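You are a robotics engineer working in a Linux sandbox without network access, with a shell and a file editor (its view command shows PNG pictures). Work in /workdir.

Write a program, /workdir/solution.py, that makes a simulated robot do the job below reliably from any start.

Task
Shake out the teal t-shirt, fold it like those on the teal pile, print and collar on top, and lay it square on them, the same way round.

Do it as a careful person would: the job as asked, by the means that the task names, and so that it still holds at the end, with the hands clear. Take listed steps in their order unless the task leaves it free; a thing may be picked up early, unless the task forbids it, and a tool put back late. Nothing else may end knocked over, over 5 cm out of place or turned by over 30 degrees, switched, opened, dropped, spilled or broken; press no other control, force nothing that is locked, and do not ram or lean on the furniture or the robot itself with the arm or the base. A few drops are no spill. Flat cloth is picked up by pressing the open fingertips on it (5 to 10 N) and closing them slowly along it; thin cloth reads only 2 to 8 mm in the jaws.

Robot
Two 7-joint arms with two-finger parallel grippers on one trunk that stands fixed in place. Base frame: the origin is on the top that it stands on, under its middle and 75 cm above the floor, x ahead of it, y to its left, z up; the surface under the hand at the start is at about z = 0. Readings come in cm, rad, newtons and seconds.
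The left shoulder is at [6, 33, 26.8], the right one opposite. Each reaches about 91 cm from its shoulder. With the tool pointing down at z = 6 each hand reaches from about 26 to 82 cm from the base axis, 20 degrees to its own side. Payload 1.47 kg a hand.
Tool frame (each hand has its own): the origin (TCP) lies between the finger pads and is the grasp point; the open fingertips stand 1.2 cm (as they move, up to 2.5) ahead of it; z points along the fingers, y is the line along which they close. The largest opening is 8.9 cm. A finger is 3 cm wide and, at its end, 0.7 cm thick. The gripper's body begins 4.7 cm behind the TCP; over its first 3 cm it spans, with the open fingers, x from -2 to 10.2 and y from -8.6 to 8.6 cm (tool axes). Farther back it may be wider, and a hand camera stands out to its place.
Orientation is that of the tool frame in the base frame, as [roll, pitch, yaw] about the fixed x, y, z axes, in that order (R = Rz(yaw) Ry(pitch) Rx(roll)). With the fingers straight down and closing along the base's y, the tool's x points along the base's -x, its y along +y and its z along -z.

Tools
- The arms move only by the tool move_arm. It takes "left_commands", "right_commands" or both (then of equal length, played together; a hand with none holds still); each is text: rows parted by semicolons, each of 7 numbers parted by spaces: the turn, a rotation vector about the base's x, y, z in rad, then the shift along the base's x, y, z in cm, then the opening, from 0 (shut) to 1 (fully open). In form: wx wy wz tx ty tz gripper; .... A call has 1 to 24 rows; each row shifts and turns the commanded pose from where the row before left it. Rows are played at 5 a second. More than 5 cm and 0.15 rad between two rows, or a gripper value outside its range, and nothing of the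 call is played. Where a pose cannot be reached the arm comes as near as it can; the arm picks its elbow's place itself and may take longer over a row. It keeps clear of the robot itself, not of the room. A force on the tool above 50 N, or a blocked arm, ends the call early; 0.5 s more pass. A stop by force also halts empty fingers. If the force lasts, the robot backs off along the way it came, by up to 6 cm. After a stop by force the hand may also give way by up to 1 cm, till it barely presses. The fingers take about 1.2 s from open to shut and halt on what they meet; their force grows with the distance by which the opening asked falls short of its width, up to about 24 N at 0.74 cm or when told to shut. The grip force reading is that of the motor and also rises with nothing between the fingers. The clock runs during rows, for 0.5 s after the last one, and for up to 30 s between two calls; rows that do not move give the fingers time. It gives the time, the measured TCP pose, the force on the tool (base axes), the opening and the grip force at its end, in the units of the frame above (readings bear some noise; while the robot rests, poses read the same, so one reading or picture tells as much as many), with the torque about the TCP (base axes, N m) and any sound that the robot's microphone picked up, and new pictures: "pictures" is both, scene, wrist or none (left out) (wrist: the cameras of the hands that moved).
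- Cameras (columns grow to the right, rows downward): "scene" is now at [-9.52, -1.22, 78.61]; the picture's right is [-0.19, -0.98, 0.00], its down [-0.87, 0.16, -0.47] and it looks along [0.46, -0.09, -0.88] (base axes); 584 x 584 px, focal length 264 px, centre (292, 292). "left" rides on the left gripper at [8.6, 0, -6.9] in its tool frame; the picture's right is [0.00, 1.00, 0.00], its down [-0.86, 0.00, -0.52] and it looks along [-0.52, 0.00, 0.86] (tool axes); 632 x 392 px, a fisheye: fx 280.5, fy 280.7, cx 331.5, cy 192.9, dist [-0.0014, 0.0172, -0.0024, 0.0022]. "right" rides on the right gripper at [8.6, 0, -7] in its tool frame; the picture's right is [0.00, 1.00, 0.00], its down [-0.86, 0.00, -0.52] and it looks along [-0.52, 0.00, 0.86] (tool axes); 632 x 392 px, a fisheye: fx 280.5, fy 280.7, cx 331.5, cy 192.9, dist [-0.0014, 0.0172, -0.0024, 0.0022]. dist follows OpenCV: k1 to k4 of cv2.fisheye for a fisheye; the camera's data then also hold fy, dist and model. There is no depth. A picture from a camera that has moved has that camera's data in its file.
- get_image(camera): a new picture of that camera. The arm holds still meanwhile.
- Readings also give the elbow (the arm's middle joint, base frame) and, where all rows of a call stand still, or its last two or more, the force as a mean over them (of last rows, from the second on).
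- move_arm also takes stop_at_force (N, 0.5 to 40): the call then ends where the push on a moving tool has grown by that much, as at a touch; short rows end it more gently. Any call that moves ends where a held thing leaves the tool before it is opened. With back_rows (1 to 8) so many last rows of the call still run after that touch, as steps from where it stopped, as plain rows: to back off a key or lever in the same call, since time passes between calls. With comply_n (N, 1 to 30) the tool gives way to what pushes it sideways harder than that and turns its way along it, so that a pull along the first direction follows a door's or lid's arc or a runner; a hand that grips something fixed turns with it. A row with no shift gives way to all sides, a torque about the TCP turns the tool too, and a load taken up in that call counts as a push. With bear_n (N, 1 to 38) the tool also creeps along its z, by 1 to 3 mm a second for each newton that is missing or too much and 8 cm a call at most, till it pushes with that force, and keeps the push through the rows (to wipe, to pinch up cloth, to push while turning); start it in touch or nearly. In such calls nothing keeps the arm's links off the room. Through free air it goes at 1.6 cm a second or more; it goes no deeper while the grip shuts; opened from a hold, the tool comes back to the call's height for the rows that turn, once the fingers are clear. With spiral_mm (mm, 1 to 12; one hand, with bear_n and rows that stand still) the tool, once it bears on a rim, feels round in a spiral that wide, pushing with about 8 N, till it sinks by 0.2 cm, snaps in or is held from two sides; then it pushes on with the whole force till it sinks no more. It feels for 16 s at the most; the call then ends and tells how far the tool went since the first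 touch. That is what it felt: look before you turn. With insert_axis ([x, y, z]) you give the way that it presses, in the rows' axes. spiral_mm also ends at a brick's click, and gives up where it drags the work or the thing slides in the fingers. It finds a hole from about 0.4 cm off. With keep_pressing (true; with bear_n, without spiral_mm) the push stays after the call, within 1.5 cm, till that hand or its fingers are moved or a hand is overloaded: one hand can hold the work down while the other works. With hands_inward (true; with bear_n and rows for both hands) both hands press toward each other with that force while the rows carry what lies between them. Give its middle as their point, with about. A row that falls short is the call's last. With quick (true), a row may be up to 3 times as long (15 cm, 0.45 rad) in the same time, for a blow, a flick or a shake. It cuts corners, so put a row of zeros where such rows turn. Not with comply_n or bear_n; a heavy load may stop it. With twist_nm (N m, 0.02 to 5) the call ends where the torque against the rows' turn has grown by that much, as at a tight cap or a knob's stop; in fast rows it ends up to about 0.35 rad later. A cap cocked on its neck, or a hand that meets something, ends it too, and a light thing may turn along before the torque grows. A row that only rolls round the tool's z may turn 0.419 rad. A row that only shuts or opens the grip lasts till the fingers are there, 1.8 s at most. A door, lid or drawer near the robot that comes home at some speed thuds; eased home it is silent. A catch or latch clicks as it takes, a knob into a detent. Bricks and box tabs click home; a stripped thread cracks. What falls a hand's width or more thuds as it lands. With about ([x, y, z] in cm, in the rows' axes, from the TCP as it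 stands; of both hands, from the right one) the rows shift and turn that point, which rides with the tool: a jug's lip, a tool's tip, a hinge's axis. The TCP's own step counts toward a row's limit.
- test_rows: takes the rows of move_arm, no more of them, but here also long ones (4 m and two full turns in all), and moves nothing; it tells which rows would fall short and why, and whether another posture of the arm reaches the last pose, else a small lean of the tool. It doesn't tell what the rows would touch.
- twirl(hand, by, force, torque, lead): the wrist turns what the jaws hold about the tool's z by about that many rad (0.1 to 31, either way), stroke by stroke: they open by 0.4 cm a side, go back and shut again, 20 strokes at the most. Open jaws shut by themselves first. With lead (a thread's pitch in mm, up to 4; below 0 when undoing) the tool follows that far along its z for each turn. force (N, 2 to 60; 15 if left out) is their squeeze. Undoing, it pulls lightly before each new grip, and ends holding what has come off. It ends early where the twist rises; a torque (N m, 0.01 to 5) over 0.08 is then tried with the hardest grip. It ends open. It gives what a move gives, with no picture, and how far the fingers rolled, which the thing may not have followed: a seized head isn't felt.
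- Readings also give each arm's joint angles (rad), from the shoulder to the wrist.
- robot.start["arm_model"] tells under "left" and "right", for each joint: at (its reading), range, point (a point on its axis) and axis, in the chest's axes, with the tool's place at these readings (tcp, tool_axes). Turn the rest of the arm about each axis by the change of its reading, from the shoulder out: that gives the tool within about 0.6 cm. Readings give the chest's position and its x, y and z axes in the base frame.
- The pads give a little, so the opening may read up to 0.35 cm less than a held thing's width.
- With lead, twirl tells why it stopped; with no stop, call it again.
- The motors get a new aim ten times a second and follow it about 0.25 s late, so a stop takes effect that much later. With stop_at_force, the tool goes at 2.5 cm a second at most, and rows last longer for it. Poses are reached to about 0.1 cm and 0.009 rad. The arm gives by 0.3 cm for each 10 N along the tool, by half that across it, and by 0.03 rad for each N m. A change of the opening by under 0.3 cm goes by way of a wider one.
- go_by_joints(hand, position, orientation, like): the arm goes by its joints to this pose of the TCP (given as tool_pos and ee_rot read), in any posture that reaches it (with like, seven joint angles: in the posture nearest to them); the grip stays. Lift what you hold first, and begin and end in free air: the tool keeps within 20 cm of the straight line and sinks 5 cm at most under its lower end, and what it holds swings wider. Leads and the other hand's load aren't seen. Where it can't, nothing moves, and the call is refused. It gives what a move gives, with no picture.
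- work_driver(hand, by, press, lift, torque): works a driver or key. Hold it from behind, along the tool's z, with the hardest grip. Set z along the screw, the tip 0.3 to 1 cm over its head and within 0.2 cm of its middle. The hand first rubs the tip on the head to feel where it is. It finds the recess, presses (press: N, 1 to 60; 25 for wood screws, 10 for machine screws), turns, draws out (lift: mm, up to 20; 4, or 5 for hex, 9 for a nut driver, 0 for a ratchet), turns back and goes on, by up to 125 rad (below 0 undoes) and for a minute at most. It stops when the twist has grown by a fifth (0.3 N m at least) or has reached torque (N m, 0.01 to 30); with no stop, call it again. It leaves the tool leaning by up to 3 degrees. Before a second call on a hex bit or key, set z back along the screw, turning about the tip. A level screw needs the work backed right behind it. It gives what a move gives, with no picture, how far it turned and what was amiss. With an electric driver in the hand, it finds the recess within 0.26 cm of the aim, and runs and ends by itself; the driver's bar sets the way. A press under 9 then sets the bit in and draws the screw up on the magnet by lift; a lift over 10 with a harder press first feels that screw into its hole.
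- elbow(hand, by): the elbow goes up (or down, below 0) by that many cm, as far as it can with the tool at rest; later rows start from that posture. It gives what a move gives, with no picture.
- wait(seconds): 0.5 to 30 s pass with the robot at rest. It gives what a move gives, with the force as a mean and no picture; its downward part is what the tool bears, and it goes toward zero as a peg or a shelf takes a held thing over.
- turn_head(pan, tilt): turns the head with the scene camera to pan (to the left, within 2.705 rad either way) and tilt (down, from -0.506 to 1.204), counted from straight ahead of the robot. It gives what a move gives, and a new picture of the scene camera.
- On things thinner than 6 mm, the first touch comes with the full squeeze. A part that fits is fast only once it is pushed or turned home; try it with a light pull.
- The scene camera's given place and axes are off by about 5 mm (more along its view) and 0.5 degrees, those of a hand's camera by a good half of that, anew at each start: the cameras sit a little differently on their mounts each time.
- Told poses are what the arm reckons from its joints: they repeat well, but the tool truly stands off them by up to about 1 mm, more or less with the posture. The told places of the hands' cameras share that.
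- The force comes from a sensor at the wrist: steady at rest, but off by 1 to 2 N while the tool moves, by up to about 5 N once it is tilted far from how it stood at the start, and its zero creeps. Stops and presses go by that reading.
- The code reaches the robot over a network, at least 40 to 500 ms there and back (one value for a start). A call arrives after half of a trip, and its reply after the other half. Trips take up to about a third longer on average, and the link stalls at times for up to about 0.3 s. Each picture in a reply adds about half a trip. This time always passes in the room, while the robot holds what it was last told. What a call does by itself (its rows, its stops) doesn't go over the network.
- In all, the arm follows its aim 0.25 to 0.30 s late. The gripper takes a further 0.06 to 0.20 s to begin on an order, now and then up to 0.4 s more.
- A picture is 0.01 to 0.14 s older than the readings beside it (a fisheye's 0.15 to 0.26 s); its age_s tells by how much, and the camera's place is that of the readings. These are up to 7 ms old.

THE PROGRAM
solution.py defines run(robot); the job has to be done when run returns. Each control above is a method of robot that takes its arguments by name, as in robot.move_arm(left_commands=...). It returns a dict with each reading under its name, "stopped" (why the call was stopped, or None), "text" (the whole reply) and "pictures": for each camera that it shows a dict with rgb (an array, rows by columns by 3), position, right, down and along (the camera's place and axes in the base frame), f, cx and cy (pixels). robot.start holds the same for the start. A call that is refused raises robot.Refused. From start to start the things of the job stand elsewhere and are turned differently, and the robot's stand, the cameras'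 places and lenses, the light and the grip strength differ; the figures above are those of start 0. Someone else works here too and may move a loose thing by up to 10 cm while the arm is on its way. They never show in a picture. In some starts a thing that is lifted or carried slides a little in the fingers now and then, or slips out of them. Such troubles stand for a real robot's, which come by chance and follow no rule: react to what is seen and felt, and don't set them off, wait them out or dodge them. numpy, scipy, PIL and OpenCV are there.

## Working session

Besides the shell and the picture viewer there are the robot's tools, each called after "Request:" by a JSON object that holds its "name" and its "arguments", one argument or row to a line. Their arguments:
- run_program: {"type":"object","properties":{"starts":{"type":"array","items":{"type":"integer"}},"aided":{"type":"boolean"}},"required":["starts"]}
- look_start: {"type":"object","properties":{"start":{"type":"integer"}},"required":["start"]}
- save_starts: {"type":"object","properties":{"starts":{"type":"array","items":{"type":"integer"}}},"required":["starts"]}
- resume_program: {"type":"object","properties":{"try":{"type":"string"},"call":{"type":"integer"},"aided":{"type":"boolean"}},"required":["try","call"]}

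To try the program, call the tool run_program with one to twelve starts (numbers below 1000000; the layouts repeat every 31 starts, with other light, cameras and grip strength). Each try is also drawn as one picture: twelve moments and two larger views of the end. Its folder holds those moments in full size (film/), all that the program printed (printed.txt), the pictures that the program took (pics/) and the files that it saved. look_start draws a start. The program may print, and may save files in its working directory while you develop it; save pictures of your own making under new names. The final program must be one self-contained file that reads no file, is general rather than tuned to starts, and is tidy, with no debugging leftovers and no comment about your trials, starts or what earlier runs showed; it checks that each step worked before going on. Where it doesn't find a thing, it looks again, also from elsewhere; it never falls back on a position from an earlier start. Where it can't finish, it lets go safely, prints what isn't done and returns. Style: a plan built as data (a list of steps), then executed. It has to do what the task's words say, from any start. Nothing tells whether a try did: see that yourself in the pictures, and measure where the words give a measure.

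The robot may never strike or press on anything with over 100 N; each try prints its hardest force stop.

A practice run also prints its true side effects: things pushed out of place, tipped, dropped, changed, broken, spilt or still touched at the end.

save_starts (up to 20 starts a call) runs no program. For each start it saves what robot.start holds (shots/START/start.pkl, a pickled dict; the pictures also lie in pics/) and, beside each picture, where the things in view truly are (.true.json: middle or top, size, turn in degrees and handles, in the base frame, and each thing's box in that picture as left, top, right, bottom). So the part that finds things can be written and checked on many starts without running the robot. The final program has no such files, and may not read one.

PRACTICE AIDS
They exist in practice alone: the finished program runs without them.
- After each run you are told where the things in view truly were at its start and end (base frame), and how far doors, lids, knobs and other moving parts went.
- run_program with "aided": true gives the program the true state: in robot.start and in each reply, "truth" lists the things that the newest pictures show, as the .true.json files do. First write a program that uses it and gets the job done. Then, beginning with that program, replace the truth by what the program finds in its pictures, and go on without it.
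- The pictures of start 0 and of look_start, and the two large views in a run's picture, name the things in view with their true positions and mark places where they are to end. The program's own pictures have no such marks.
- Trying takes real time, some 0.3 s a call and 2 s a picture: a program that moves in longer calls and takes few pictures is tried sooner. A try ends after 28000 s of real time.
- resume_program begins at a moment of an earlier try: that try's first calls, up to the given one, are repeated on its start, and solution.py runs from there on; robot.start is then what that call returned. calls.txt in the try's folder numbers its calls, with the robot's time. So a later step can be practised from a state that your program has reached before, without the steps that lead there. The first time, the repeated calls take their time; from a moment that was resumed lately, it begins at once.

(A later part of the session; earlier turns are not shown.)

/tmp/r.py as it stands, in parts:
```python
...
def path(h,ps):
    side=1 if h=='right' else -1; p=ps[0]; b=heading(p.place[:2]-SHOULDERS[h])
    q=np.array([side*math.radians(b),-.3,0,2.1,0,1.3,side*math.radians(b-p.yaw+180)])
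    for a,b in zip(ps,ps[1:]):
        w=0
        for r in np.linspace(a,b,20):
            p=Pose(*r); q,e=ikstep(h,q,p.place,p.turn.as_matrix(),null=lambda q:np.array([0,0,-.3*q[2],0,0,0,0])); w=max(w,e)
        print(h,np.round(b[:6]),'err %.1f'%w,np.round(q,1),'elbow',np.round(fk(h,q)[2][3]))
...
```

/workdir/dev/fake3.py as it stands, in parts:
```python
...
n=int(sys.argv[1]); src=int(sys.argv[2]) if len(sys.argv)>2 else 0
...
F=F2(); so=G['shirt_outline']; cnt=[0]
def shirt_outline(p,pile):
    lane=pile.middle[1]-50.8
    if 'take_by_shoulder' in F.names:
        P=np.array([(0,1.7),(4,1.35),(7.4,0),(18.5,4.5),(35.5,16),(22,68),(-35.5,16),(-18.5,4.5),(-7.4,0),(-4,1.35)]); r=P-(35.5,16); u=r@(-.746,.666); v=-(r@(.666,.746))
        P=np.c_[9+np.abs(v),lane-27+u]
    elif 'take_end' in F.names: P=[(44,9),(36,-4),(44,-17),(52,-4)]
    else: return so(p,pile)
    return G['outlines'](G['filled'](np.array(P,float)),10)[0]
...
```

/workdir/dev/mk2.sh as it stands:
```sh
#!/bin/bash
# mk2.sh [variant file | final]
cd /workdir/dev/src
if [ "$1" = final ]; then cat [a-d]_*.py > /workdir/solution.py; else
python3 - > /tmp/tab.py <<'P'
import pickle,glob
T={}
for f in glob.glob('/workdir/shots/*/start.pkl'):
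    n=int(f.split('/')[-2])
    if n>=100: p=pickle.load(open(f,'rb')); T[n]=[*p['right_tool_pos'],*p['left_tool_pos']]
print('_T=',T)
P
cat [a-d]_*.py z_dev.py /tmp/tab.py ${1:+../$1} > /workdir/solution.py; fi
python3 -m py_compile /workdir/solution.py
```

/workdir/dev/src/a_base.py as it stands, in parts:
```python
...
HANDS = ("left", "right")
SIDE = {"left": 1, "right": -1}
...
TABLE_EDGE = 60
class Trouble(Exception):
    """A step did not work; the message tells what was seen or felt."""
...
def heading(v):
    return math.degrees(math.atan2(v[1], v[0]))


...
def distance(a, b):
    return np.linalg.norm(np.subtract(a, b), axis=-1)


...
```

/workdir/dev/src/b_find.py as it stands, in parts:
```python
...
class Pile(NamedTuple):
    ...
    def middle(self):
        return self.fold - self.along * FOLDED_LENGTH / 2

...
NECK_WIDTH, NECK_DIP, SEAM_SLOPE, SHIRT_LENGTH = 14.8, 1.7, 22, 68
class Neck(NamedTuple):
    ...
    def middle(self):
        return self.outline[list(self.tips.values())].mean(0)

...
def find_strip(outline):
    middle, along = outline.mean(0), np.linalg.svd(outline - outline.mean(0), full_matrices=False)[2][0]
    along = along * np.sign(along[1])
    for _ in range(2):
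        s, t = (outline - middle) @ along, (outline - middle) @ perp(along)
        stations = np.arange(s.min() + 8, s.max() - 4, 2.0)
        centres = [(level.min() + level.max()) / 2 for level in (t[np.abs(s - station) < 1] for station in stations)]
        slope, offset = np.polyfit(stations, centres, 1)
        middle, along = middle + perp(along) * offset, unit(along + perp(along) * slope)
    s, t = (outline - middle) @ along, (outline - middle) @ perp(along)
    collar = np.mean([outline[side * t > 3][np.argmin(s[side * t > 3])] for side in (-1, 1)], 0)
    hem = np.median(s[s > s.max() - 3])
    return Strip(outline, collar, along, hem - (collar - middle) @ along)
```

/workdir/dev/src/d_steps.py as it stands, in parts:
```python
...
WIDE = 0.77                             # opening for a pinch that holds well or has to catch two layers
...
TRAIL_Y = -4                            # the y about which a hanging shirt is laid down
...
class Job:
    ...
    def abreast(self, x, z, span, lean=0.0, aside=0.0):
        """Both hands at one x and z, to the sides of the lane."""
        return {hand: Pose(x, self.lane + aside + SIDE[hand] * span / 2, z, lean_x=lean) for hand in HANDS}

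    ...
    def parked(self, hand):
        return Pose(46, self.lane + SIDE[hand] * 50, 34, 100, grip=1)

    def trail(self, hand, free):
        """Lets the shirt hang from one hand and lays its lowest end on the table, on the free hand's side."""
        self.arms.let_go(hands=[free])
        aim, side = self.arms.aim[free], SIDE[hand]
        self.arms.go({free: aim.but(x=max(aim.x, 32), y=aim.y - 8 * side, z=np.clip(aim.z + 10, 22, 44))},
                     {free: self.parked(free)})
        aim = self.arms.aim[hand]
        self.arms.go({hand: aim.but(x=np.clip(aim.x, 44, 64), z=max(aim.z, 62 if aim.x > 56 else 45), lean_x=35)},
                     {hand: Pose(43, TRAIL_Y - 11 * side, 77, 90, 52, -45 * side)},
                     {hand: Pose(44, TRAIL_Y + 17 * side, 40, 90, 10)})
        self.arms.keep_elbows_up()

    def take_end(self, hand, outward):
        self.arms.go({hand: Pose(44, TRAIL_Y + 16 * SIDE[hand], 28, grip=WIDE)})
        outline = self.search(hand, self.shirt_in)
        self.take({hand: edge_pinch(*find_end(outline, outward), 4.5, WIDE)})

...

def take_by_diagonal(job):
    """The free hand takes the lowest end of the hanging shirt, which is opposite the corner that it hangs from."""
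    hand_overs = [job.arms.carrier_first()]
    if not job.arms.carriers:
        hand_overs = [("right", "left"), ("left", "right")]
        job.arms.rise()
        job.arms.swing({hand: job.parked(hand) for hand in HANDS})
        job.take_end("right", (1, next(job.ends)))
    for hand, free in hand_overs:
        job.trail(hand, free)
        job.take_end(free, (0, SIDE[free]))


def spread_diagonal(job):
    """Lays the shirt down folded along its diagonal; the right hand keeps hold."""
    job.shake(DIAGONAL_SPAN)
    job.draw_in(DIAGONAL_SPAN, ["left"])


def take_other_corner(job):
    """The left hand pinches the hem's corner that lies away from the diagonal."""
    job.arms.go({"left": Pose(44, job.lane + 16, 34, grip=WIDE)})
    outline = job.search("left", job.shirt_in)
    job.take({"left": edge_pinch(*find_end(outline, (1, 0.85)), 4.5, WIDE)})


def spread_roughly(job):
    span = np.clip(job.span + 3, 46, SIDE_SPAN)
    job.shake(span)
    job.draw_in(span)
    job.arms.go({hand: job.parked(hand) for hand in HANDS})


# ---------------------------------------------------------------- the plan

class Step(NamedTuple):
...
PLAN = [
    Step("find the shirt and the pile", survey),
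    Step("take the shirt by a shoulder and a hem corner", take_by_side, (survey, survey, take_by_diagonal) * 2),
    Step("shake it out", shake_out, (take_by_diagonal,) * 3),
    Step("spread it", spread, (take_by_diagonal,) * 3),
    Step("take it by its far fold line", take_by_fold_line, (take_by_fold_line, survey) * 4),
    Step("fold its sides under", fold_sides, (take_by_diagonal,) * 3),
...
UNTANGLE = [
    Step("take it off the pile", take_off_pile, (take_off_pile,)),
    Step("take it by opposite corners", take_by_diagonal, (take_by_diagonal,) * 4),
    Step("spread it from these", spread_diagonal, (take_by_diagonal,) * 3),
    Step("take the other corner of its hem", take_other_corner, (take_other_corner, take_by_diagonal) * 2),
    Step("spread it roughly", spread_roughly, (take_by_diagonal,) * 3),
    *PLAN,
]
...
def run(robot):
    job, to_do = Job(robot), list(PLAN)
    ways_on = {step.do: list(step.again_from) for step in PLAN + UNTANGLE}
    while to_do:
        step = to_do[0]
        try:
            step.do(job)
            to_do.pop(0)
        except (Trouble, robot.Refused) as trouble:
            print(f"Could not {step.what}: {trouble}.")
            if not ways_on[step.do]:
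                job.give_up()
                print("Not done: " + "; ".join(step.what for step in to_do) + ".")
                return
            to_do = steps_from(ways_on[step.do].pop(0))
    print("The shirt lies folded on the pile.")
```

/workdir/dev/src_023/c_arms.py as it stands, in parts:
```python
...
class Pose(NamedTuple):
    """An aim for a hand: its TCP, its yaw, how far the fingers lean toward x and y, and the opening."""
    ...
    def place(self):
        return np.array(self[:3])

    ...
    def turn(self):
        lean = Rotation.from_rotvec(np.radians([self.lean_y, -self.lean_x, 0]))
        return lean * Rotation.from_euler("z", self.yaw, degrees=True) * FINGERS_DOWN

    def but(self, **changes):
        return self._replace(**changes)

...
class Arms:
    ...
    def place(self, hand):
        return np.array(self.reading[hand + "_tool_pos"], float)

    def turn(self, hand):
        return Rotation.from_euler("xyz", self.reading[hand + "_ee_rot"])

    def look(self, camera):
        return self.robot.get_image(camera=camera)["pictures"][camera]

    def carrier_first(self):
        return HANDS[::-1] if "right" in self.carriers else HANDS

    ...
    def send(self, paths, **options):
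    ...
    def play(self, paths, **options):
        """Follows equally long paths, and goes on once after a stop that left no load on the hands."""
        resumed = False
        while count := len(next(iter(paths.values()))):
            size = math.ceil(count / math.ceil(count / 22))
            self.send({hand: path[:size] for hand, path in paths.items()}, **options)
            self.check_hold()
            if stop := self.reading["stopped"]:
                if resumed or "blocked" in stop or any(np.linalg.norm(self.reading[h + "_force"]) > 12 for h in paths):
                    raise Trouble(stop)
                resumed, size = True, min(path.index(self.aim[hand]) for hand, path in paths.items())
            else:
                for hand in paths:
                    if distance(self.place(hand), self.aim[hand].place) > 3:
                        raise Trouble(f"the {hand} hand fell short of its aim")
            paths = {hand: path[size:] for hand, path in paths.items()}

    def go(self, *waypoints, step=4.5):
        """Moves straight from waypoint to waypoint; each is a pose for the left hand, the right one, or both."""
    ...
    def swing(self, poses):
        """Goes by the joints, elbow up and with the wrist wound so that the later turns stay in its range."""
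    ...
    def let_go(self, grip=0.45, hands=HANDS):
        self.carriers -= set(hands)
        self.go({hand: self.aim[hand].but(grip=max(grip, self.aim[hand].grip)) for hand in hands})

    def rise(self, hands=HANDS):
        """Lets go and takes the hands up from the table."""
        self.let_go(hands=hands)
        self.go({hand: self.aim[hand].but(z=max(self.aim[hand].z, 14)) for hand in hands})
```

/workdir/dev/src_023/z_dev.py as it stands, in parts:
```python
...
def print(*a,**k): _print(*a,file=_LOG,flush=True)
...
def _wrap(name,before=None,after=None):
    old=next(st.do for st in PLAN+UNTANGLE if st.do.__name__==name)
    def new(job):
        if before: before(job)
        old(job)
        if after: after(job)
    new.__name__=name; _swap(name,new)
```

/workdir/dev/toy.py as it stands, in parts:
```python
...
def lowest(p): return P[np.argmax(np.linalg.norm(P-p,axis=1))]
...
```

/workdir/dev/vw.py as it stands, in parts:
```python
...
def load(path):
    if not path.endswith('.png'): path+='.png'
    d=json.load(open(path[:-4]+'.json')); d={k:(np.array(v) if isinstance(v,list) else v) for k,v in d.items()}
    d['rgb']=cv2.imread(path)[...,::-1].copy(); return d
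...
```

```bash
cd /workdir/dev; python3 - <<'P'
p='src/d_steps.py'; s=open(p).read()
def rep(a,b):
    global s
    assert s.count(a)==1,(a,s.count(a))
    s=s.replace(a,b)
rep("Pose(44, TRAIL_Y + 16 * SIDE[hand], 28, grip=WIDE)","Pose(44, TRAIL_Y - 3 + 13 * SIDE[hand], 28, grip=WIDE)")
rep("Pose(44, job.lane + 16, 34, grip=WIDE)","Pose(44, job.lane + 4, 34, grip=WIDE)")
a=s.index('def spread_roughly'); b=s.index('# ---------------------------------------------------------------- the plan')
s=s[:a]+'''def clear_view(job):
    job.arms.rise()
    job.arms.go({hand: job.parked(hand) for hand in HANDS})


'''+s[b:]
rep('''    Step("spread it roughly", spread_roughly, (take_by_diagonal,) * 3),
''','''    Step("shake it out", shake_out),
    Step("spread it", spread),
    Step("take the hands out of the view", clear_view, (survey,)),
''')
rep("take_by_side, (survey, survey, take_by_diagonal) * 2),","take_by_side, (clear_view, take_by_diagonal) * 4),")
rep("(take_by_fold_line, survey) * 4","(take_by_fold_line, clear_view) * 4")
rep("ways_on = {step.do: list(step.again_from) for step in PLAN + UNTANGLE}","ways_on = {step.do: list(step.again_from) for step in UNTANGLE}")
open(p,'w').write(s)
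p='src/c_arms.py'; s=open(p).read()
rep("self.go({hand: self.aim[hand].but(grip=max(grip, self.aim[hand].grip)) for hand in hands})","self.send({hand: [self.aim[hand].but(grip=max(grip, self.aim[hand].grip))] for hand in hands})")
open(p,'w').write(s)
P
sed -n '/^# -* the plan/,$p' src/d_steps.py; cat fake.py
```

```text
# ---------------------------------------------------------------- the plan

class Step(NamedTuple):
    what: str
    do: Callable
    again_from: tuple = ()      # the steps to go on from after its first, second, ... failure


PLAN = [
    Step("find the shirt and the pile", survey),
    Step("take the shirt by a shoulder and a hem corner", take_by_side, (clear_view, take_by_diagonal) * 4),
    Step("shake it out", shake_out, (take_by_diagonal,) * 3),
    Step("spread it", spread, (take_by_diagonal,) * 3),
    Step("take it by its far fold line", take_by_fold_line, (take_by_fold_line, clear_view) * 4),
    Step("fold its sides under", fold_sides, (take_by_diagonal,) * 3),
    Step("take it across its middle", take_by_half_line, (take_by_half_line, take_by_half_line, take_by_diagonal) * 2),
    Step("fold it in half", halve, (take_by_diagonal,) * 2),
    Step("lay it on the pile", lay_on_pile, (take_by_diagonal,) * 2),
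    Step("pat it flat", pat_flat, (inspect,)),
    Step("see that it lies square", inspect, (take_off_pile,)),
]

UNTANGLE = [
    Step("take it off the pile", take_off_pile, (take_off_pile,)),
    Step("take it by opposite corners", take_by_diagonal, (take_by_diagonal,) * 4),
    Step("spread it from these", spread_diagonal, (take_by_diagonal,) * 3),
    Step("take the other corner of its hem", take_other_corner, (take_other_corner, take_by_diagonal) * 2),
    Step("shake it out", shake_out),
    Step("spread it", spread),
    Step("take the hands out of the view", clear_view, (survey,)),
    *PLAN,
]


def steps_from(first):
    return next(steps[k:] for steps in (PLAN, UNTANGLE) for k, step in enumerate(steps) if step.do is first)


def run(robot):
    job, to_do = Job(robot), list(PLAN)
    ways_on = {step.do: list(step.again_from) for step in UNTANGLE}
    while to_do:
        step = to_do[0]
        try:
            step.do(job)
            to_do.pop(0)
        except (Trouble, robot.Refused) as trouble:
            print(f"Could not {step.what}: {trouble}.")
            if not ways_on[step.do]:
                job.give_up()
                print("Not done: " + "; ".join(step.what for step in to_do) + ".")
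                return
            to_do = steps_from(ways_on[step.do].pop(0))
    print("The shirt lies folded on the pile.")
"""dry run: kinematics only, pictures replayed from a given list"""
import sys,pickle,numpy as np
sys.path.insert(0,'/workdir/dev')
from kin import *
class Fake:
    class Refused(Exception): pass
    def __init__(s,start=0,pics=None):
        s.start=pickle.load(open(f'/workdir/shots/{start}/start.pkl','rb')); s.t=0; s.pics=pics
        s.q={h:np.array(s.start[h+'_joint angles']) for h in('left','right')}; s.w={h:8.87 for h in s.q}
    def reply(s):
        r={'time_s':s.t,'stopped':None,'text':'','pictures':s.pics or s.start['pictures']}
        for h in s.q:
            x,R,Pn,A=fk(h,s.q[h]); r[h+'_tool_pos']=x; r[h+'_ee_rot']=Rot.from_matrix(R).as_euler('xyz'); r[h+'_width']=max(s.w[h],.43); r[h+'_force']=np.zeros(3); r[h+'_joint angles']=s.q[h]; r[h+'_elbow']=Pn[3]
        return r
    def move_arm(s,pictures=None,quick=False,**kw):
        for h in s.q:
            if h+'_commands' not in kw: continue
            x,R=fk(h,s.q[h])[:2]; rows=[[float(v) for v in r.split()] for r in kw[h+'_commands'].split(';')]; assert len(rows)<=24
            worst=0;q7=0;q4=0;q6=[9,-9]
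            for r in rows:
                k=3 if quick else 1
                assert np.linalg.norm(r[:3])<=.15*k and np.linalg.norm(r[3:6])<=5*k and 0<=r[6]<=1,r
                x=x+r[3:6]; R=Rot.from_rotvec(r[:3]).as_matrix()@R; s.w[h]=r[6]*8.87
                s.q[h],e=ikstep(h,s.q[h],x,R,null=lambda q:np.array([0,0,-.3*q[2],0,0,0,0]),it=12); worst=max(worst,e); q7=max(q7,abs(s.q[h][6])); q4=max(q4,s.q[h][3])
            if worst>.3 or q7>2.4 or q4>2.95: print(f'   !! {h} short {worst:.1f} q7 {q7:.2f} q4 {q4:.2f}')
        s.t+=.2*len(rows)+.8
        return s.reply()
    def go_by_joints(s,hand,position,orientation,like):
        s.q[hand],e=ikstep(hand,like,np.array(position),Rot.from_euler('xyz',orientation).as_matrix(),null=lambda q:np.array([0,0,-.3*q[2],0,0,0,0])); s.t+=3; return s.reply()
    def get_image(s,camera): return s.reply()
    def turn_head(s,**k): return s.reply()
    def wait(s,seconds): s.t+=seconds; return s.reply()
if __name__=='__main__':
    import runpy
    runpy.run_path('/workdir/solution.py')['run'](Fake(int(sys.argv[1]) if len(sys.argv)>1 else 0))
```

```bash
cd /workdir/dev; python3 - <<'P'
p='src/d_steps.py'; s=open(p).read()
def rep(a,b):
    global s
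    assert s.count(a)==1,(a,s.count(a))
    s=s.replace(a,b)
a=s.index('def take_by_diagonal'); b=s.index('def spread_diagonal')
s=s[:a]+'''def take_by_end(job):
    """Lifts the shirt anyhow, and passes it to the other hand by the end that hangs lowest."""
    if not job.arms.carriers:
        job.arms.rise()
        job.arms.swing({hand: job.parked(hand) for hand in HANDS})
        job.take_end("right", (1, next(job.ends)))
    hand, free = job.arms.carrier_first()
    job.trail(hand, free)
    job.take_end(free, (0, SIDE[free]))
    job.arms.let_go(hands=[hand])


def take_by_diagonal(job):
    """The free hand takes the lowest end, which is opposite the corner that the shirt hangs from."""
    if not job.arms.carriers:
        raise Trouble("no hand holds it")
    hand, free = job.arms.carrier_first()
    job.trail(hand, free)
    job.take_end(free, (0, SIDE[free]))


'''+s[b:]
a=s.index('PLAN = ['); b=s.index('def steps_from')
s=s[:a]+'''PLAN = [
    Step("find the shirt and the pile", survey),
    Step("take the shirt by a shoulder and a hem corner", take_by_side, (clear_view, take_by_end) * 4),
    Step("shake it out", shake_out, (take_by_diagonal,) * 3),
    Step("spread it", spread, (take_by_diagonal,) * 3),
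    Step("take it by its far fold line", take_by_fold_line, (take_by_fold_line, clear_view) * 4),
    Step("fold its sides under", fold_sides, (take_by_diagonal,) * 3),
    Step("take it across its middle", take_by_half_line, (take_by_half_line, take_by_half_line, take_by_end) * 2),
    Step("fold it in half", halve, (take_by_end,) * 2),
    Step("lay it on the pile", lay_on_pile, (take_by_end,) * 2),
    Step("pat it flat", pat_flat, (inspect,)),
    Step("see that it lies square", inspect, (take_off_pile,)),
]

UNTANGLE = [
    Step("take it off the pile", take_off_pile, (take_off_pile,)),
    Step("take it by one end", take_by_end, (take_by_end,) * 3),
    Step("take it by opposite corners", take_by_diagonal, (take_by_end,) * 4),
    Step("spread it from these", spread_diagonal, (take_by_diagonal,) * 3),
    Step("take the other corner of its hem", take_other_corner, (take_other_corner, take_by_diagonal) * 2),
    *PLAN[2:4],
    Step("take the hands out of the view", clear_view, (survey,)),
    *PLAN,
]


'''+s[b:]
open(p,'w').write(s)
P
cat > v8.py <<'P'
DROP={105:(['left'],'spread'),106:(['right'],'spread'),107:(['right'],'fold_sides'),108:(['left','right'],'fold_sides'),111:(['left'],'fold_sides'),114:(['right'],'lay_on_pile'),113:([],'take_by_fold_line'),115:([],'inspect')}
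def _variant(S,proxy):
    drop=DROP.get(S); done=[]; print('variant',drop)
    def hook(tag,name,kw):
        if drop and done and proxy.t>done[0]+(150 if S in(115,114) else 200): raise _Enough
        if not drop and tag in ('take_by_diagonal','take_by_end','take_off_pile'): raise _Enough
        if name=='move_arm' and tag in('take_by_diagonal','take_by_end','spread_diagonal') and max(kw.get(h+'_commands','').count(';') for h in HANDS)>9: kw['pictures']='scene'
    proxy.hook=hook
    def induce(job):
        if done: return
        done.append(proxy.t); a=job.arms
        if drop[1]=='fold_sides': a.go(job.abreast(50,20,job.span),job.abreast(49.5,54 if len(drop[0])==1 else 35,job.span+2,20))
        if drop[0]: a.let_go(hands=drop[0])
        raise Trouble('induced')
    if drop:
        if S==113:
            for steps in (PLAN,UNTANGLE):
                for k,st in enumerate(steps):
                    if st.do.__name__=='take_by_fold_line': steps[k]=st._replace(again_from=st.again_from[1:])
        _wrap(drop[1],before=induce)
        def stop(job):
            if done and S!=113: raise _Enough
        _wrap('take_by_half_line',after=stop)
    def side(job):
        if drop and not done: return
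        a=job.arms; y=job.pile.middle[1]
        a.go({'right':Pose(38,y-27,15,90,0,25,1)}); a.look('right')
        a.go({'right':Pose(44,y-45,26,90,0,0,1)})
        for s in (-1,1):
            a.go({'left':Pose(42,y+s*14,30,180,grip=1)}); a.look('left')
    _wrap('inspect',before=side)
P
python3 - <<'P'
s=open('/workdir/dev/fake3.py').read()
a=s.index("    if 'take_by_shoulder' in F.names:"); b=s.index("    elif 'take_end'")
s=s[:a]+"    if 'take_other_corner' in F.names: P=[(19,lane+33),(23,lane-33),(56,lane-5),(45,lane),(58,lane+7)]\n"+s[b:]
open('/workdir/dev/fake3.py','w').write(s)
P
./mk2.sh v8.py; cd /tmp; for s in 105 106 107 108 111 114 113 115 116; do echo == $s; python3 /workdir/dev/fake3.py $s 0 2>&1 | sort | uniq -c | head -8; grep -E "^(Could|Not|The|enough|Trace|variant)" log.txt; grep -E '^#' log.txt | tail -1 | cut -c1-60; done; awk 'length>120' /workdir/dev/src/[a-d]*.py
```

```text
== 105
      1    !! left short 0.0 q7 2.44 q4 1.73
      1    !! left short 0.0 q7 2.45 q4 1.73
      1    !! right short 0.0 q7 2.47 q4 1.97
variant (['left'], 'spread')
Could not spread it: induced.
enough
#71 [127.8/3] take_by_half_line pinch: l[ 30.6 -10.2   3.7] 
== 106
      1    !! left short 0.0 q7 2.44 q4 1.73
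      1    !! left short 0.0 q7 2.45 q4 1.73
variant (['right'], 'spread')
Could not spread it: induced.
enough
#71 [128.0/3] take_by_half_line pinch: l[ 30.6 -10.2   3.7] 
== 107
      1    !! left short 0.0 q7 2.44 q4 1.73
      1    !! left short 0.0 q7 2.45 q4 1.73
variant (['right'], 'fold_sides')
Could not fold its sides under: induced.
enough
#82 [143.4/3] take_by_half_line pinch: l[ 30.6 -10.2   3.7] 
== 108
      1    !! left short 0.0 q7 2.44 q4 1.73
      1    !! left short 0.0 q7 2.45 q4 1.73
      1    !! right short 0.0 q7 2.47 q4 1.97
variant (['left', 'right'], 'fold_sides')
Could not fold its sides under: induced.
Could not take it by opposite corners: no hand holds it.
enough
#99 [176.4/4] take_by_half_line pinch: l[ 30.6 -10.2   3.7] 
== 111
      1    !! left short 0.0 q7 2.44 q4 1.73
      1    !! left short 0.0 q7 2.45 q4 1.73
      1    !! right short 0.0 q7 2.47 q4 1.97
variant (['left'], 'fold_sides')
Could not fold its sides under: induced.
enough
#82 [143.2/3] take_by_half_line pinch: l[ 30.6 -10.2   3.7] 
== 114
      1    !! left short 0.0 q7 2.44 q4 1.73
      1    !! left short 0.0 q7 2.45 q4 1.73
      1    !! right short 0.0 q7 2.41 q4 2.44
      1    !! right short 0.0 q7 2.47 q4 1.97
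variant (['right'], 'lay_on_pile')
Could not lay it on the pile: induced.
enough
#103 [185.0/5] take_by_half_line pinch: l[ 30.6 -10.2   3.7]
== 113
      1    !! right short 0.0 q7 2.75 q4 1.52
      1    !! right short 0.0 q7 2.76 q4 1.35
variant ([], 'take_by_fold_line')
Could not take it by its far fold line: induced.
The shirt lies folded on the pile.
#70 inspect look left
== 115
      1    !! left short 0.0 q7 2.44 q4 1.73
      1    !! left short 0.0 q7 2.45 q4 1.73
      1    !! right short 0.0 q7 2.47 q4 0.88
      1    !! right short 0.0 q7 2.48 q4 1.60
      1    !! right short 0.0 q7 2.53 q4 1.97
      1    !! right short 0.0 q7 2.75 q4 1.52
      1    !! right short 0.0 q7 2.76 q4 1.35
      1    !! right short 10.0 q7 2.52 q4 1.01
variant ([], 'inspect')
Could not see that it lies square: induced.
enough
#115 [221.2/5] take_by_half_line pinch: l[ 30.6 -10.2   3.7]
== 116
      1    !! right short 0.0 q7 2.75 q4 1.52
      1    !! right short 0.0 q7 2.76 q4 1.35
variant None
The shirt lies folded on the pile.
#53 inspect look left
        self.aim = {hand: Pose(*self.place(hand), heading(self.turn(hand).apply([-1, 0, 0])), grip=1.0) for hand in HANDS}
```

```bash
cd /workdir/dev; python3 - <<'P'
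p='src/d_steps.py'; s=open(p).read()
def rep(a,b):
    global s
    assert s.count(a)==1,(a,s.count(a))
    s=s.replace(a,b)
rep('''        aim = self.arms.aim[hand]
        self.arms.go({hand: aim.but(x=np.clip(aim.x, 44, 64), z=max(aim.z, 62 if aim.x > 56 else 45), lean_x=35)},
''','''        aim = self.arms.aim[hand]
        height = max(aim.z, 62 if aim.x > TABLE_EDGE else 45)
        self.arms.go({hand: aim.but(x=np.clip(aim.x, 40, 64), y=min(aim.y, 18), z=height, lean_x=30)},
''')
open(p,'w').write(s)
p='src/c_arms.py'; s=open(p).read()
rep('''        self.aim = {hand: Pose(*self.place(hand), heading(self.turn(hand).apply([-1, 0, 0])), grip=1.0) for hand in HANDS}
''','''        self.aim = {hand: Pose(*self.place(hand), heading(self.turn(hand).apply([-1, 0, 0])), grip=1.0)
                    for hand in HANDS}
''')
open(p,'w').write(s)
P
./mk2.sh v8.py; cd /tmp; for s in 105 106 114 115; do echo == $s; python3 /workdir/dev/fake3.py $s 0 2>&1 | sort | uniq -c | head -8; grep -E "^(Could|Not|The|enough|Trace|variant)" log.txt; done; sed -n '/Could not see/,+22p' log.txt | cut -c1-200
cat > /tmp/neckchk.py <<'P'
import sys,glob,re; sys.path.insert(0,'/workdir/dev')
from vw import *
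G={}; exec(open('/workdir/dev/src/a_base.py').read()+open('/workdir/dev/src/b_find.py').read(),G)
out=[]
for d in sorted(glob.glob('/workdir/runs/02[123]_start*')):
    sc=load(sorted(glob.glob(d+'/pics/*_scene.png'))[1]); pile=G['spot_pile'](sc)
    F=sorted(glob.glob(d+'/pics/*_right.png'))
    r=[]
    for k in (1,3):
        try:
            o=G['shirt_outline'](load(F[k]),pile); n=G['find_neck'](o); r.append(round(max(o[t,1] for t in n.tips.values())-o[:,1].min(),1))
        except Exception as e: r.append(str(e))
    out.append((d[-12:],r))
print(out)
P
python3 /tmp/neckchk.py
```

```text
== 105
      1    !! left short 0.0 q7 2.44 q4 1.73
      1    !! left short 0.0 q7 2.45 q4 1.73
      1    !! right short 0.0 q7 2.47 q4 1.97
      1    !! right short 0.9 q7 2.16 q4 1.79
variant (['left'], 'spread')
Could not spread it: induced.
enough
== 106
      1                                                                                                              ^^^^^^^^^^^^^
      1                    ~~~~~~~~~~~~~~~~~~~^^^^^^^^^^^
      1                  ^^^^^^^^^^^^^^^^^^^^^^^^^^^^^^^^^^^^^^^^^^^^^^^^^^
      1                  ^^^^^^^^^^^^^^^^^^^^^^^^^^^^^^^^^^^^^^^^^^^^^^^^^^^^^^^^^^^^^^
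      1                  {hand: Pose(43, TRAIL_Y - 11 * side, 77, 90, 52, -45 * side)},
      1                  {hand: Pose(44, TRAIL_Y + 17 * side, 40, 90, 10)})
      1            ~^^^^^^
      1          ~~~~^^^
variant (['right'], 'spread')
Could not spread it: induced.
Could not take it by opposite corners: the left hand fell short of its aim.
Could not take it by one end: the left hand fell short of its aim.
Traceback (most recent call last):
== 114
      1    !! left short 0.0 q7 2.44 q4 1.73
      1    !! left short 0.0 q7 2.45 q4 1.73
      1    !! right short 0.0 q7 2.47 q4 1.97
variant (['right'], 'lay_on_pile')
Could not lay it on the pile: induced.
enough
== 115
      1    !! left short 0.0 q7 2.44 q4 1.73
      1    !! left short 0.0 q7 2.45 q4 1.73
      1    !! right short 0.0 q7 2.47 q4 0.88
      1    !! right short 0.0 q7 2.48 q4 1.60
      1    !! right short 0.0 q7 2.49 q4 1.29
      1    !! right short 0.0 q7 2.49 q4 1.97
      1    !! right short 0.0 q7 2.75 q4 1.52
      1    !! right short 0.0 q7 2.76 q4 1.35
variant ([], 'inspect')
Could not see that it lies square: induced.
enough
Could not see that it lies square: induced.
#45 [87.2/1] take_off_pile : l[44.  61.7 40. ] w8.87 F[0. 0. 0.] e[11 37 56] q7 -1.2 r[44.   6.7 26. ] w8.87 F[0. 0. 0.] e[ 15 -24  54] q7 2.3 
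#46 [90.0/2] take_off_pile : l[44.  61.7 40. ] w8.87 F[0. 0. 0.] e[11 37 56] q7 -1.2 r[27.9 33.6  9.9] w3.99 F[0. 0. 0.] e[15 -7 38] q7 2.5 
#47 [91.6/2] take_off_pile pinch: l[44.  61.7 40. ] w8.87 F[0. 0. 0.] e[11 37 56] q7 -1.2 r[27.9 33.6  9.9] w0.70 F[0. 0. 0.] e[15 -7 38] q7 2.5 
#48 [92.6/2] take_by_end : l[44.  61.7 40. ] w8.87 F[0. 0. 0.] e[11 37 56] q7 -1.2 r[27.9 33.6  9.9] w0.70 F[0. 0. 0.] e[15 -7 38] q7 2.5 
#49 [95.2/2] take_by_end : l[46.  40.9 34. ] w8.87 F[0. 0. 0.] e[ 4 33 57] q7 -1.6 r[27.9 33.6  9.9] w0.70 F[0. 0. 0.] e[15 -7 38] q7 2.5 
#50 [98.8/2] take_by_end : l[46.  40.9 34. ] w8.87 F[0. 0. 0.] e[ 4 33 57] q7 -1.6 r[41.9 11.1 65. ] w0.70 F[0. 0. 0.] e[  8 -30  56] q7 2.5 
#51 [102.4/2] take_by_end : l[46.  40.9 34. ] w8.87 F[0. 0. 0.] e[ 4 33 57] q7 -1.6 r[ 44. -21.  40.] w0.70 F[0. 0. 0.] e[  0 -35  56] q7 1.9 
#52 [104.8/2] take_by_end : l[44.  6. 28.] w6.83 F[0. 0. 0.] e[ 9 31 56] q7 -1.0 r[ 44. -21.  40.] w0.70 F[0. 0. 0.] e[  0 -35  56] q7 1.9 
#53 take_by_end look left
#54 [106.8/2] take_by_end : l[43.8  4.2  3.4] w6.83 F[0. 0. 0.] e[18 24 53] q7 -1.0 r[ 44. -21.  40.] w0.70 F[0. 0. 0.] e[  0 -35  56] q7 1.9 
#55 [108.4/2] take_by_end pinch: l[43.8  4.2  3.4] w0.70 F[0. 0. 0.] e[18 24 53] q7 -1.0 r[ 44. -21.  40.] w0.70 F[0. 0. 0.] e[  0 -35  56] q7 1.9 
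#56 [109.4/2] take_by_end : l[43.8  4.2  3.4] w0.70 F[0. 0. 0.] e[18 24 53] q7 -1.0 r[ 44. -21.  40.] w3.99 F[0. 0. 0.] e[  0 -35  56] q7 1.9 
#57 [110.4/2] take_by_diagonal : l[43.8  4.2  3.4] w0.70 F[0. 0. 0.] e[18 24 53] q7 -1.0 r[ 44. -21.  40.] w3.99 F[0. 0. 0.] e[  0 -35  56] q7 1.9 
#58 [113.2/2] take_by_diagonal : l[43.8  4.2  3.4] w0.70 F[0. 0. 0.] e[18 24 53] q7 -1.0 r[ 46.  -59.1  34. ] w8.87 F[0. 0. 0.] e[ 10 -36  56] q7 0.8 
#59 [117.0/2] take_by_diagonal : l[43.4 -6.5 62.8] w0.70 F[0. 0. 0.] e[ 6 32 57] q7 -0.6 r[ 46.  -59.1  34. ] w8.87 F[0. 0. 0.] e[ 10 -36  56] q7 0.8 
#60 [120.8/2] take_by_diagonal : l[44. 13. 40.] w0.70 F[0. 0. 0.] e[ 4 34 56] q7 -1.0 r[ 46.  -59.1  34. ] w8.87 F[0. 0. 0.] e[ 10 -36  56] q7 0.8 
#61 [123.4/2] take_by_diagonal : l[44. 13. 40.] w0.70 F[0. 0. 0.] e[ 4 34 56] q7 -1.0 r[ 44. -20.  28.] w6.83 F[0. 0. 0.] e[  4 -34  56] q7 1.9 
#62 take_by_diagonal look right
#63 [125.6/2] take_by_diagonal : l[44. 13. 40.] w0.70 F[0. 0. 0.] e[ 4 34 56] q7 -1.0 r[ 44.  -12.4   3.4] w6.83 F[0. 0. 0.] e[ 17 -27  54] q7 2.1 
#64 [127.2/2] take_by_diagonal pinch: l[44. 13. 40.] w0.70 F[0. 0. 0.] e[ 4 34 56] q7 -1.0 r[ 44.  -12.4   3.4] w0.70 F[0. 0. 0.] e[ 17 -27  54] q7 2.1 
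#65 [131.8/2] spread_diagonal : l[68.  20.9 52. ] w0.70 F[0. 0. 0.] e[12 31 56] q7 -1.2 r[ 68.  -39.1  52. ] w0.70 F[0. 0. 0.] e[ 11 -34  56] q7 1.4 
#66 [134.4/2] spread_diagonal : l[68.  20.9 40. ] w0.70 F[0. 0. 0.] e[12 32 56] q7 -1.1 r[ 68.  -39.1  40. ] w0.70 F[0. 0. 0.] e[ 11 -34  56] q7 1.3 
[('021_start113', [np.float64(5.8), np.float64(0.3)]), ('021_start114', [np.float64(4.0), np.float64(0.0)]), ('021_start115', [np.float64(6.7), np.float64(0.2)]), ('021_start116', [np.float64(5.2), np.float64(0.5)]), ('021_start117', [np.float64(3.5), np.float64(0.2)]), ('021_start118', [np.float64(5.5), np.float64(0.2)]), ('021_start119', [np.float64(5.8), np.float64(0.6)]), ('021_start120', [np.float64(4.4), np.float64(0.0)]), ('021_start121', [np.float64(9.9), np.float64(0.3)]), ('021_start122', [np.float64(5.7), np.float64(0.5)]), ('021_start123', [np.float64(5.4), np.float64(0.2)]), ('021_start124', [np.float64(5.1), np.float64(0.2)]), ('022_start200', [np.float64(5.6), np.float64(0.4)]), ('022_start201', [np.float64(5.1), np.float64(0.2)]), ('022_start202', [np.float64(3.8), np.float64(0.4)]), ('022_start203', [np.float64(4.7), np.float64(0.4)]), ('022_start204', [np.float64(6.8), np.float64(0.0)]), ('022_start205', [np.float64(5.9), np.float64(0.3)]), ('022_start206', [np.float64(5.9), np.float64(0.0)]), ('022_start207', [np.float64(3.8), np.float64(0.5)]), ('022_start208', [np.float64(6.9), np.float64(0.0)]), ('022_start209', [np.float64(4.9), np.float64(0.8)]), ('022_start210', [np.float64(3.6), np.float64(0.4)]), ('022_start211', [np.float64(5.5), np.float64(0.7)]), ('023_start105', [np.float64(5.1), 'no teal t-shirt in view']), ('023_start106', [np.float64(5.7), 'the collar does not show']), ('023_start107', [np.float64(5.9), np.float64(0.3)]), ('023_start108', [np.float64(4.7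), np.float64(7.9)]), ('023_start111', [np.float64(6.7), np.float64(0.1)]), ('023_start113', [np.float64(5.8), np.float64(0.4)]), ('023_start114', [np.float64(4.0), np.float64(14.5)]), ('023_start115', [np.float64(6.8), np.float64(0.2)]), ('023_start116', [np.float64(5.3), np.float64(0.0)]), ('023_start117', [np.float64(3.5), np.float64(0.7)]), ('023_start118', [np.float64(5.6), np.float64(0.4)]), ('023_start119', [np.float64(5.9), np.float64(0.4)])]
```

```bash
cd /workdir/dev; python3 - <<'P'
def rep(a,b):
    global s
    assert s.count(a)==1,(a,s.count(a))
    s=s.replace(a,b)
p='src/d_steps.py'; s=open(p).read()
rep("z=height, lean_x=30)","z=height, lean_x=45)")
rep("        except (Trouble, robot.Refused) as trouble:\n            print(","        except (Trouble, ValueError, robot.Refused) as trouble:\n            print(")
open(p,'w').write(s)
p='src/c_arms.py'; s=open(p).read()
rep('''            else:
                for hand in paths:
                    if distance(self.place(hand), self.aim[hand].place) > 3:
                        raise Trouble(f"the {hand} hand fell short of its aim")
''','''            elif short := [hand for hand in paths if distance(self.place(hand), self.aim[hand].place) > 3]:
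                self.aim.update({hand: Pose(*self.place(hand), *self.aim[hand][3:]) for hand in short})
                raise Trouble(f"the {short[0]} hand fell short of its aim")
''')
open(p,'w').write(s)
p='src/b_find.py'; s=open(p).read()
rep('''    along = along * np.sign(along[1])
    for _ in range(2):''','''    along = along * np.sign(along[1])
    if np.ptp(outline @ along) < SHIRT_LENGTH - 15:
        raise Trouble("the shirt does not lie at its full length")
    for _ in range(2):''')
open(p,'w').write(s)
P
./mk2.sh v8.py; cd /tmp; for s in 105 106 107 108 111 113 114 115 116; do echo == $s; python3 /workdir/dev/fake3.py $s 0 2>&1 | grep -v 'short 0.0' | sort | uniq -c | head -8; grep -E "^(Could|Not|The|enough|Trace|variant)" log.txt; done
```

```text
== 105
variant (['left'], 'spread')
Could not spread it: induced.
enough
== 106
variant (['right'], 'spread')
Could not spread it: induced.
enough
== 107
variant (['right'], 'fold_sides')
Could not fold its sides under: induced.
enough
== 108
variant (['left', 'right'], 'fold_sides')
Could not fold its sides under: induced.
Could not take it by opposite corners: no hand holds it.
enough
== 111
variant (['left'], 'fold_sides')
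Could not fold its sides under: induced.
enough
== 113
variant ([], 'take_by_fold_line')
Could not take it by its far fold line: induced.
The shirt lies folded on the pile.
== 114
variant (['right'], 'lay_on_pile')
Could not lay it on the pile: induced.
enough
== 115
variant ([], 'inspect')
Could not see that it lies square: induced.
enough
== 116
variant None
The shirt lies folded on the pile.
```

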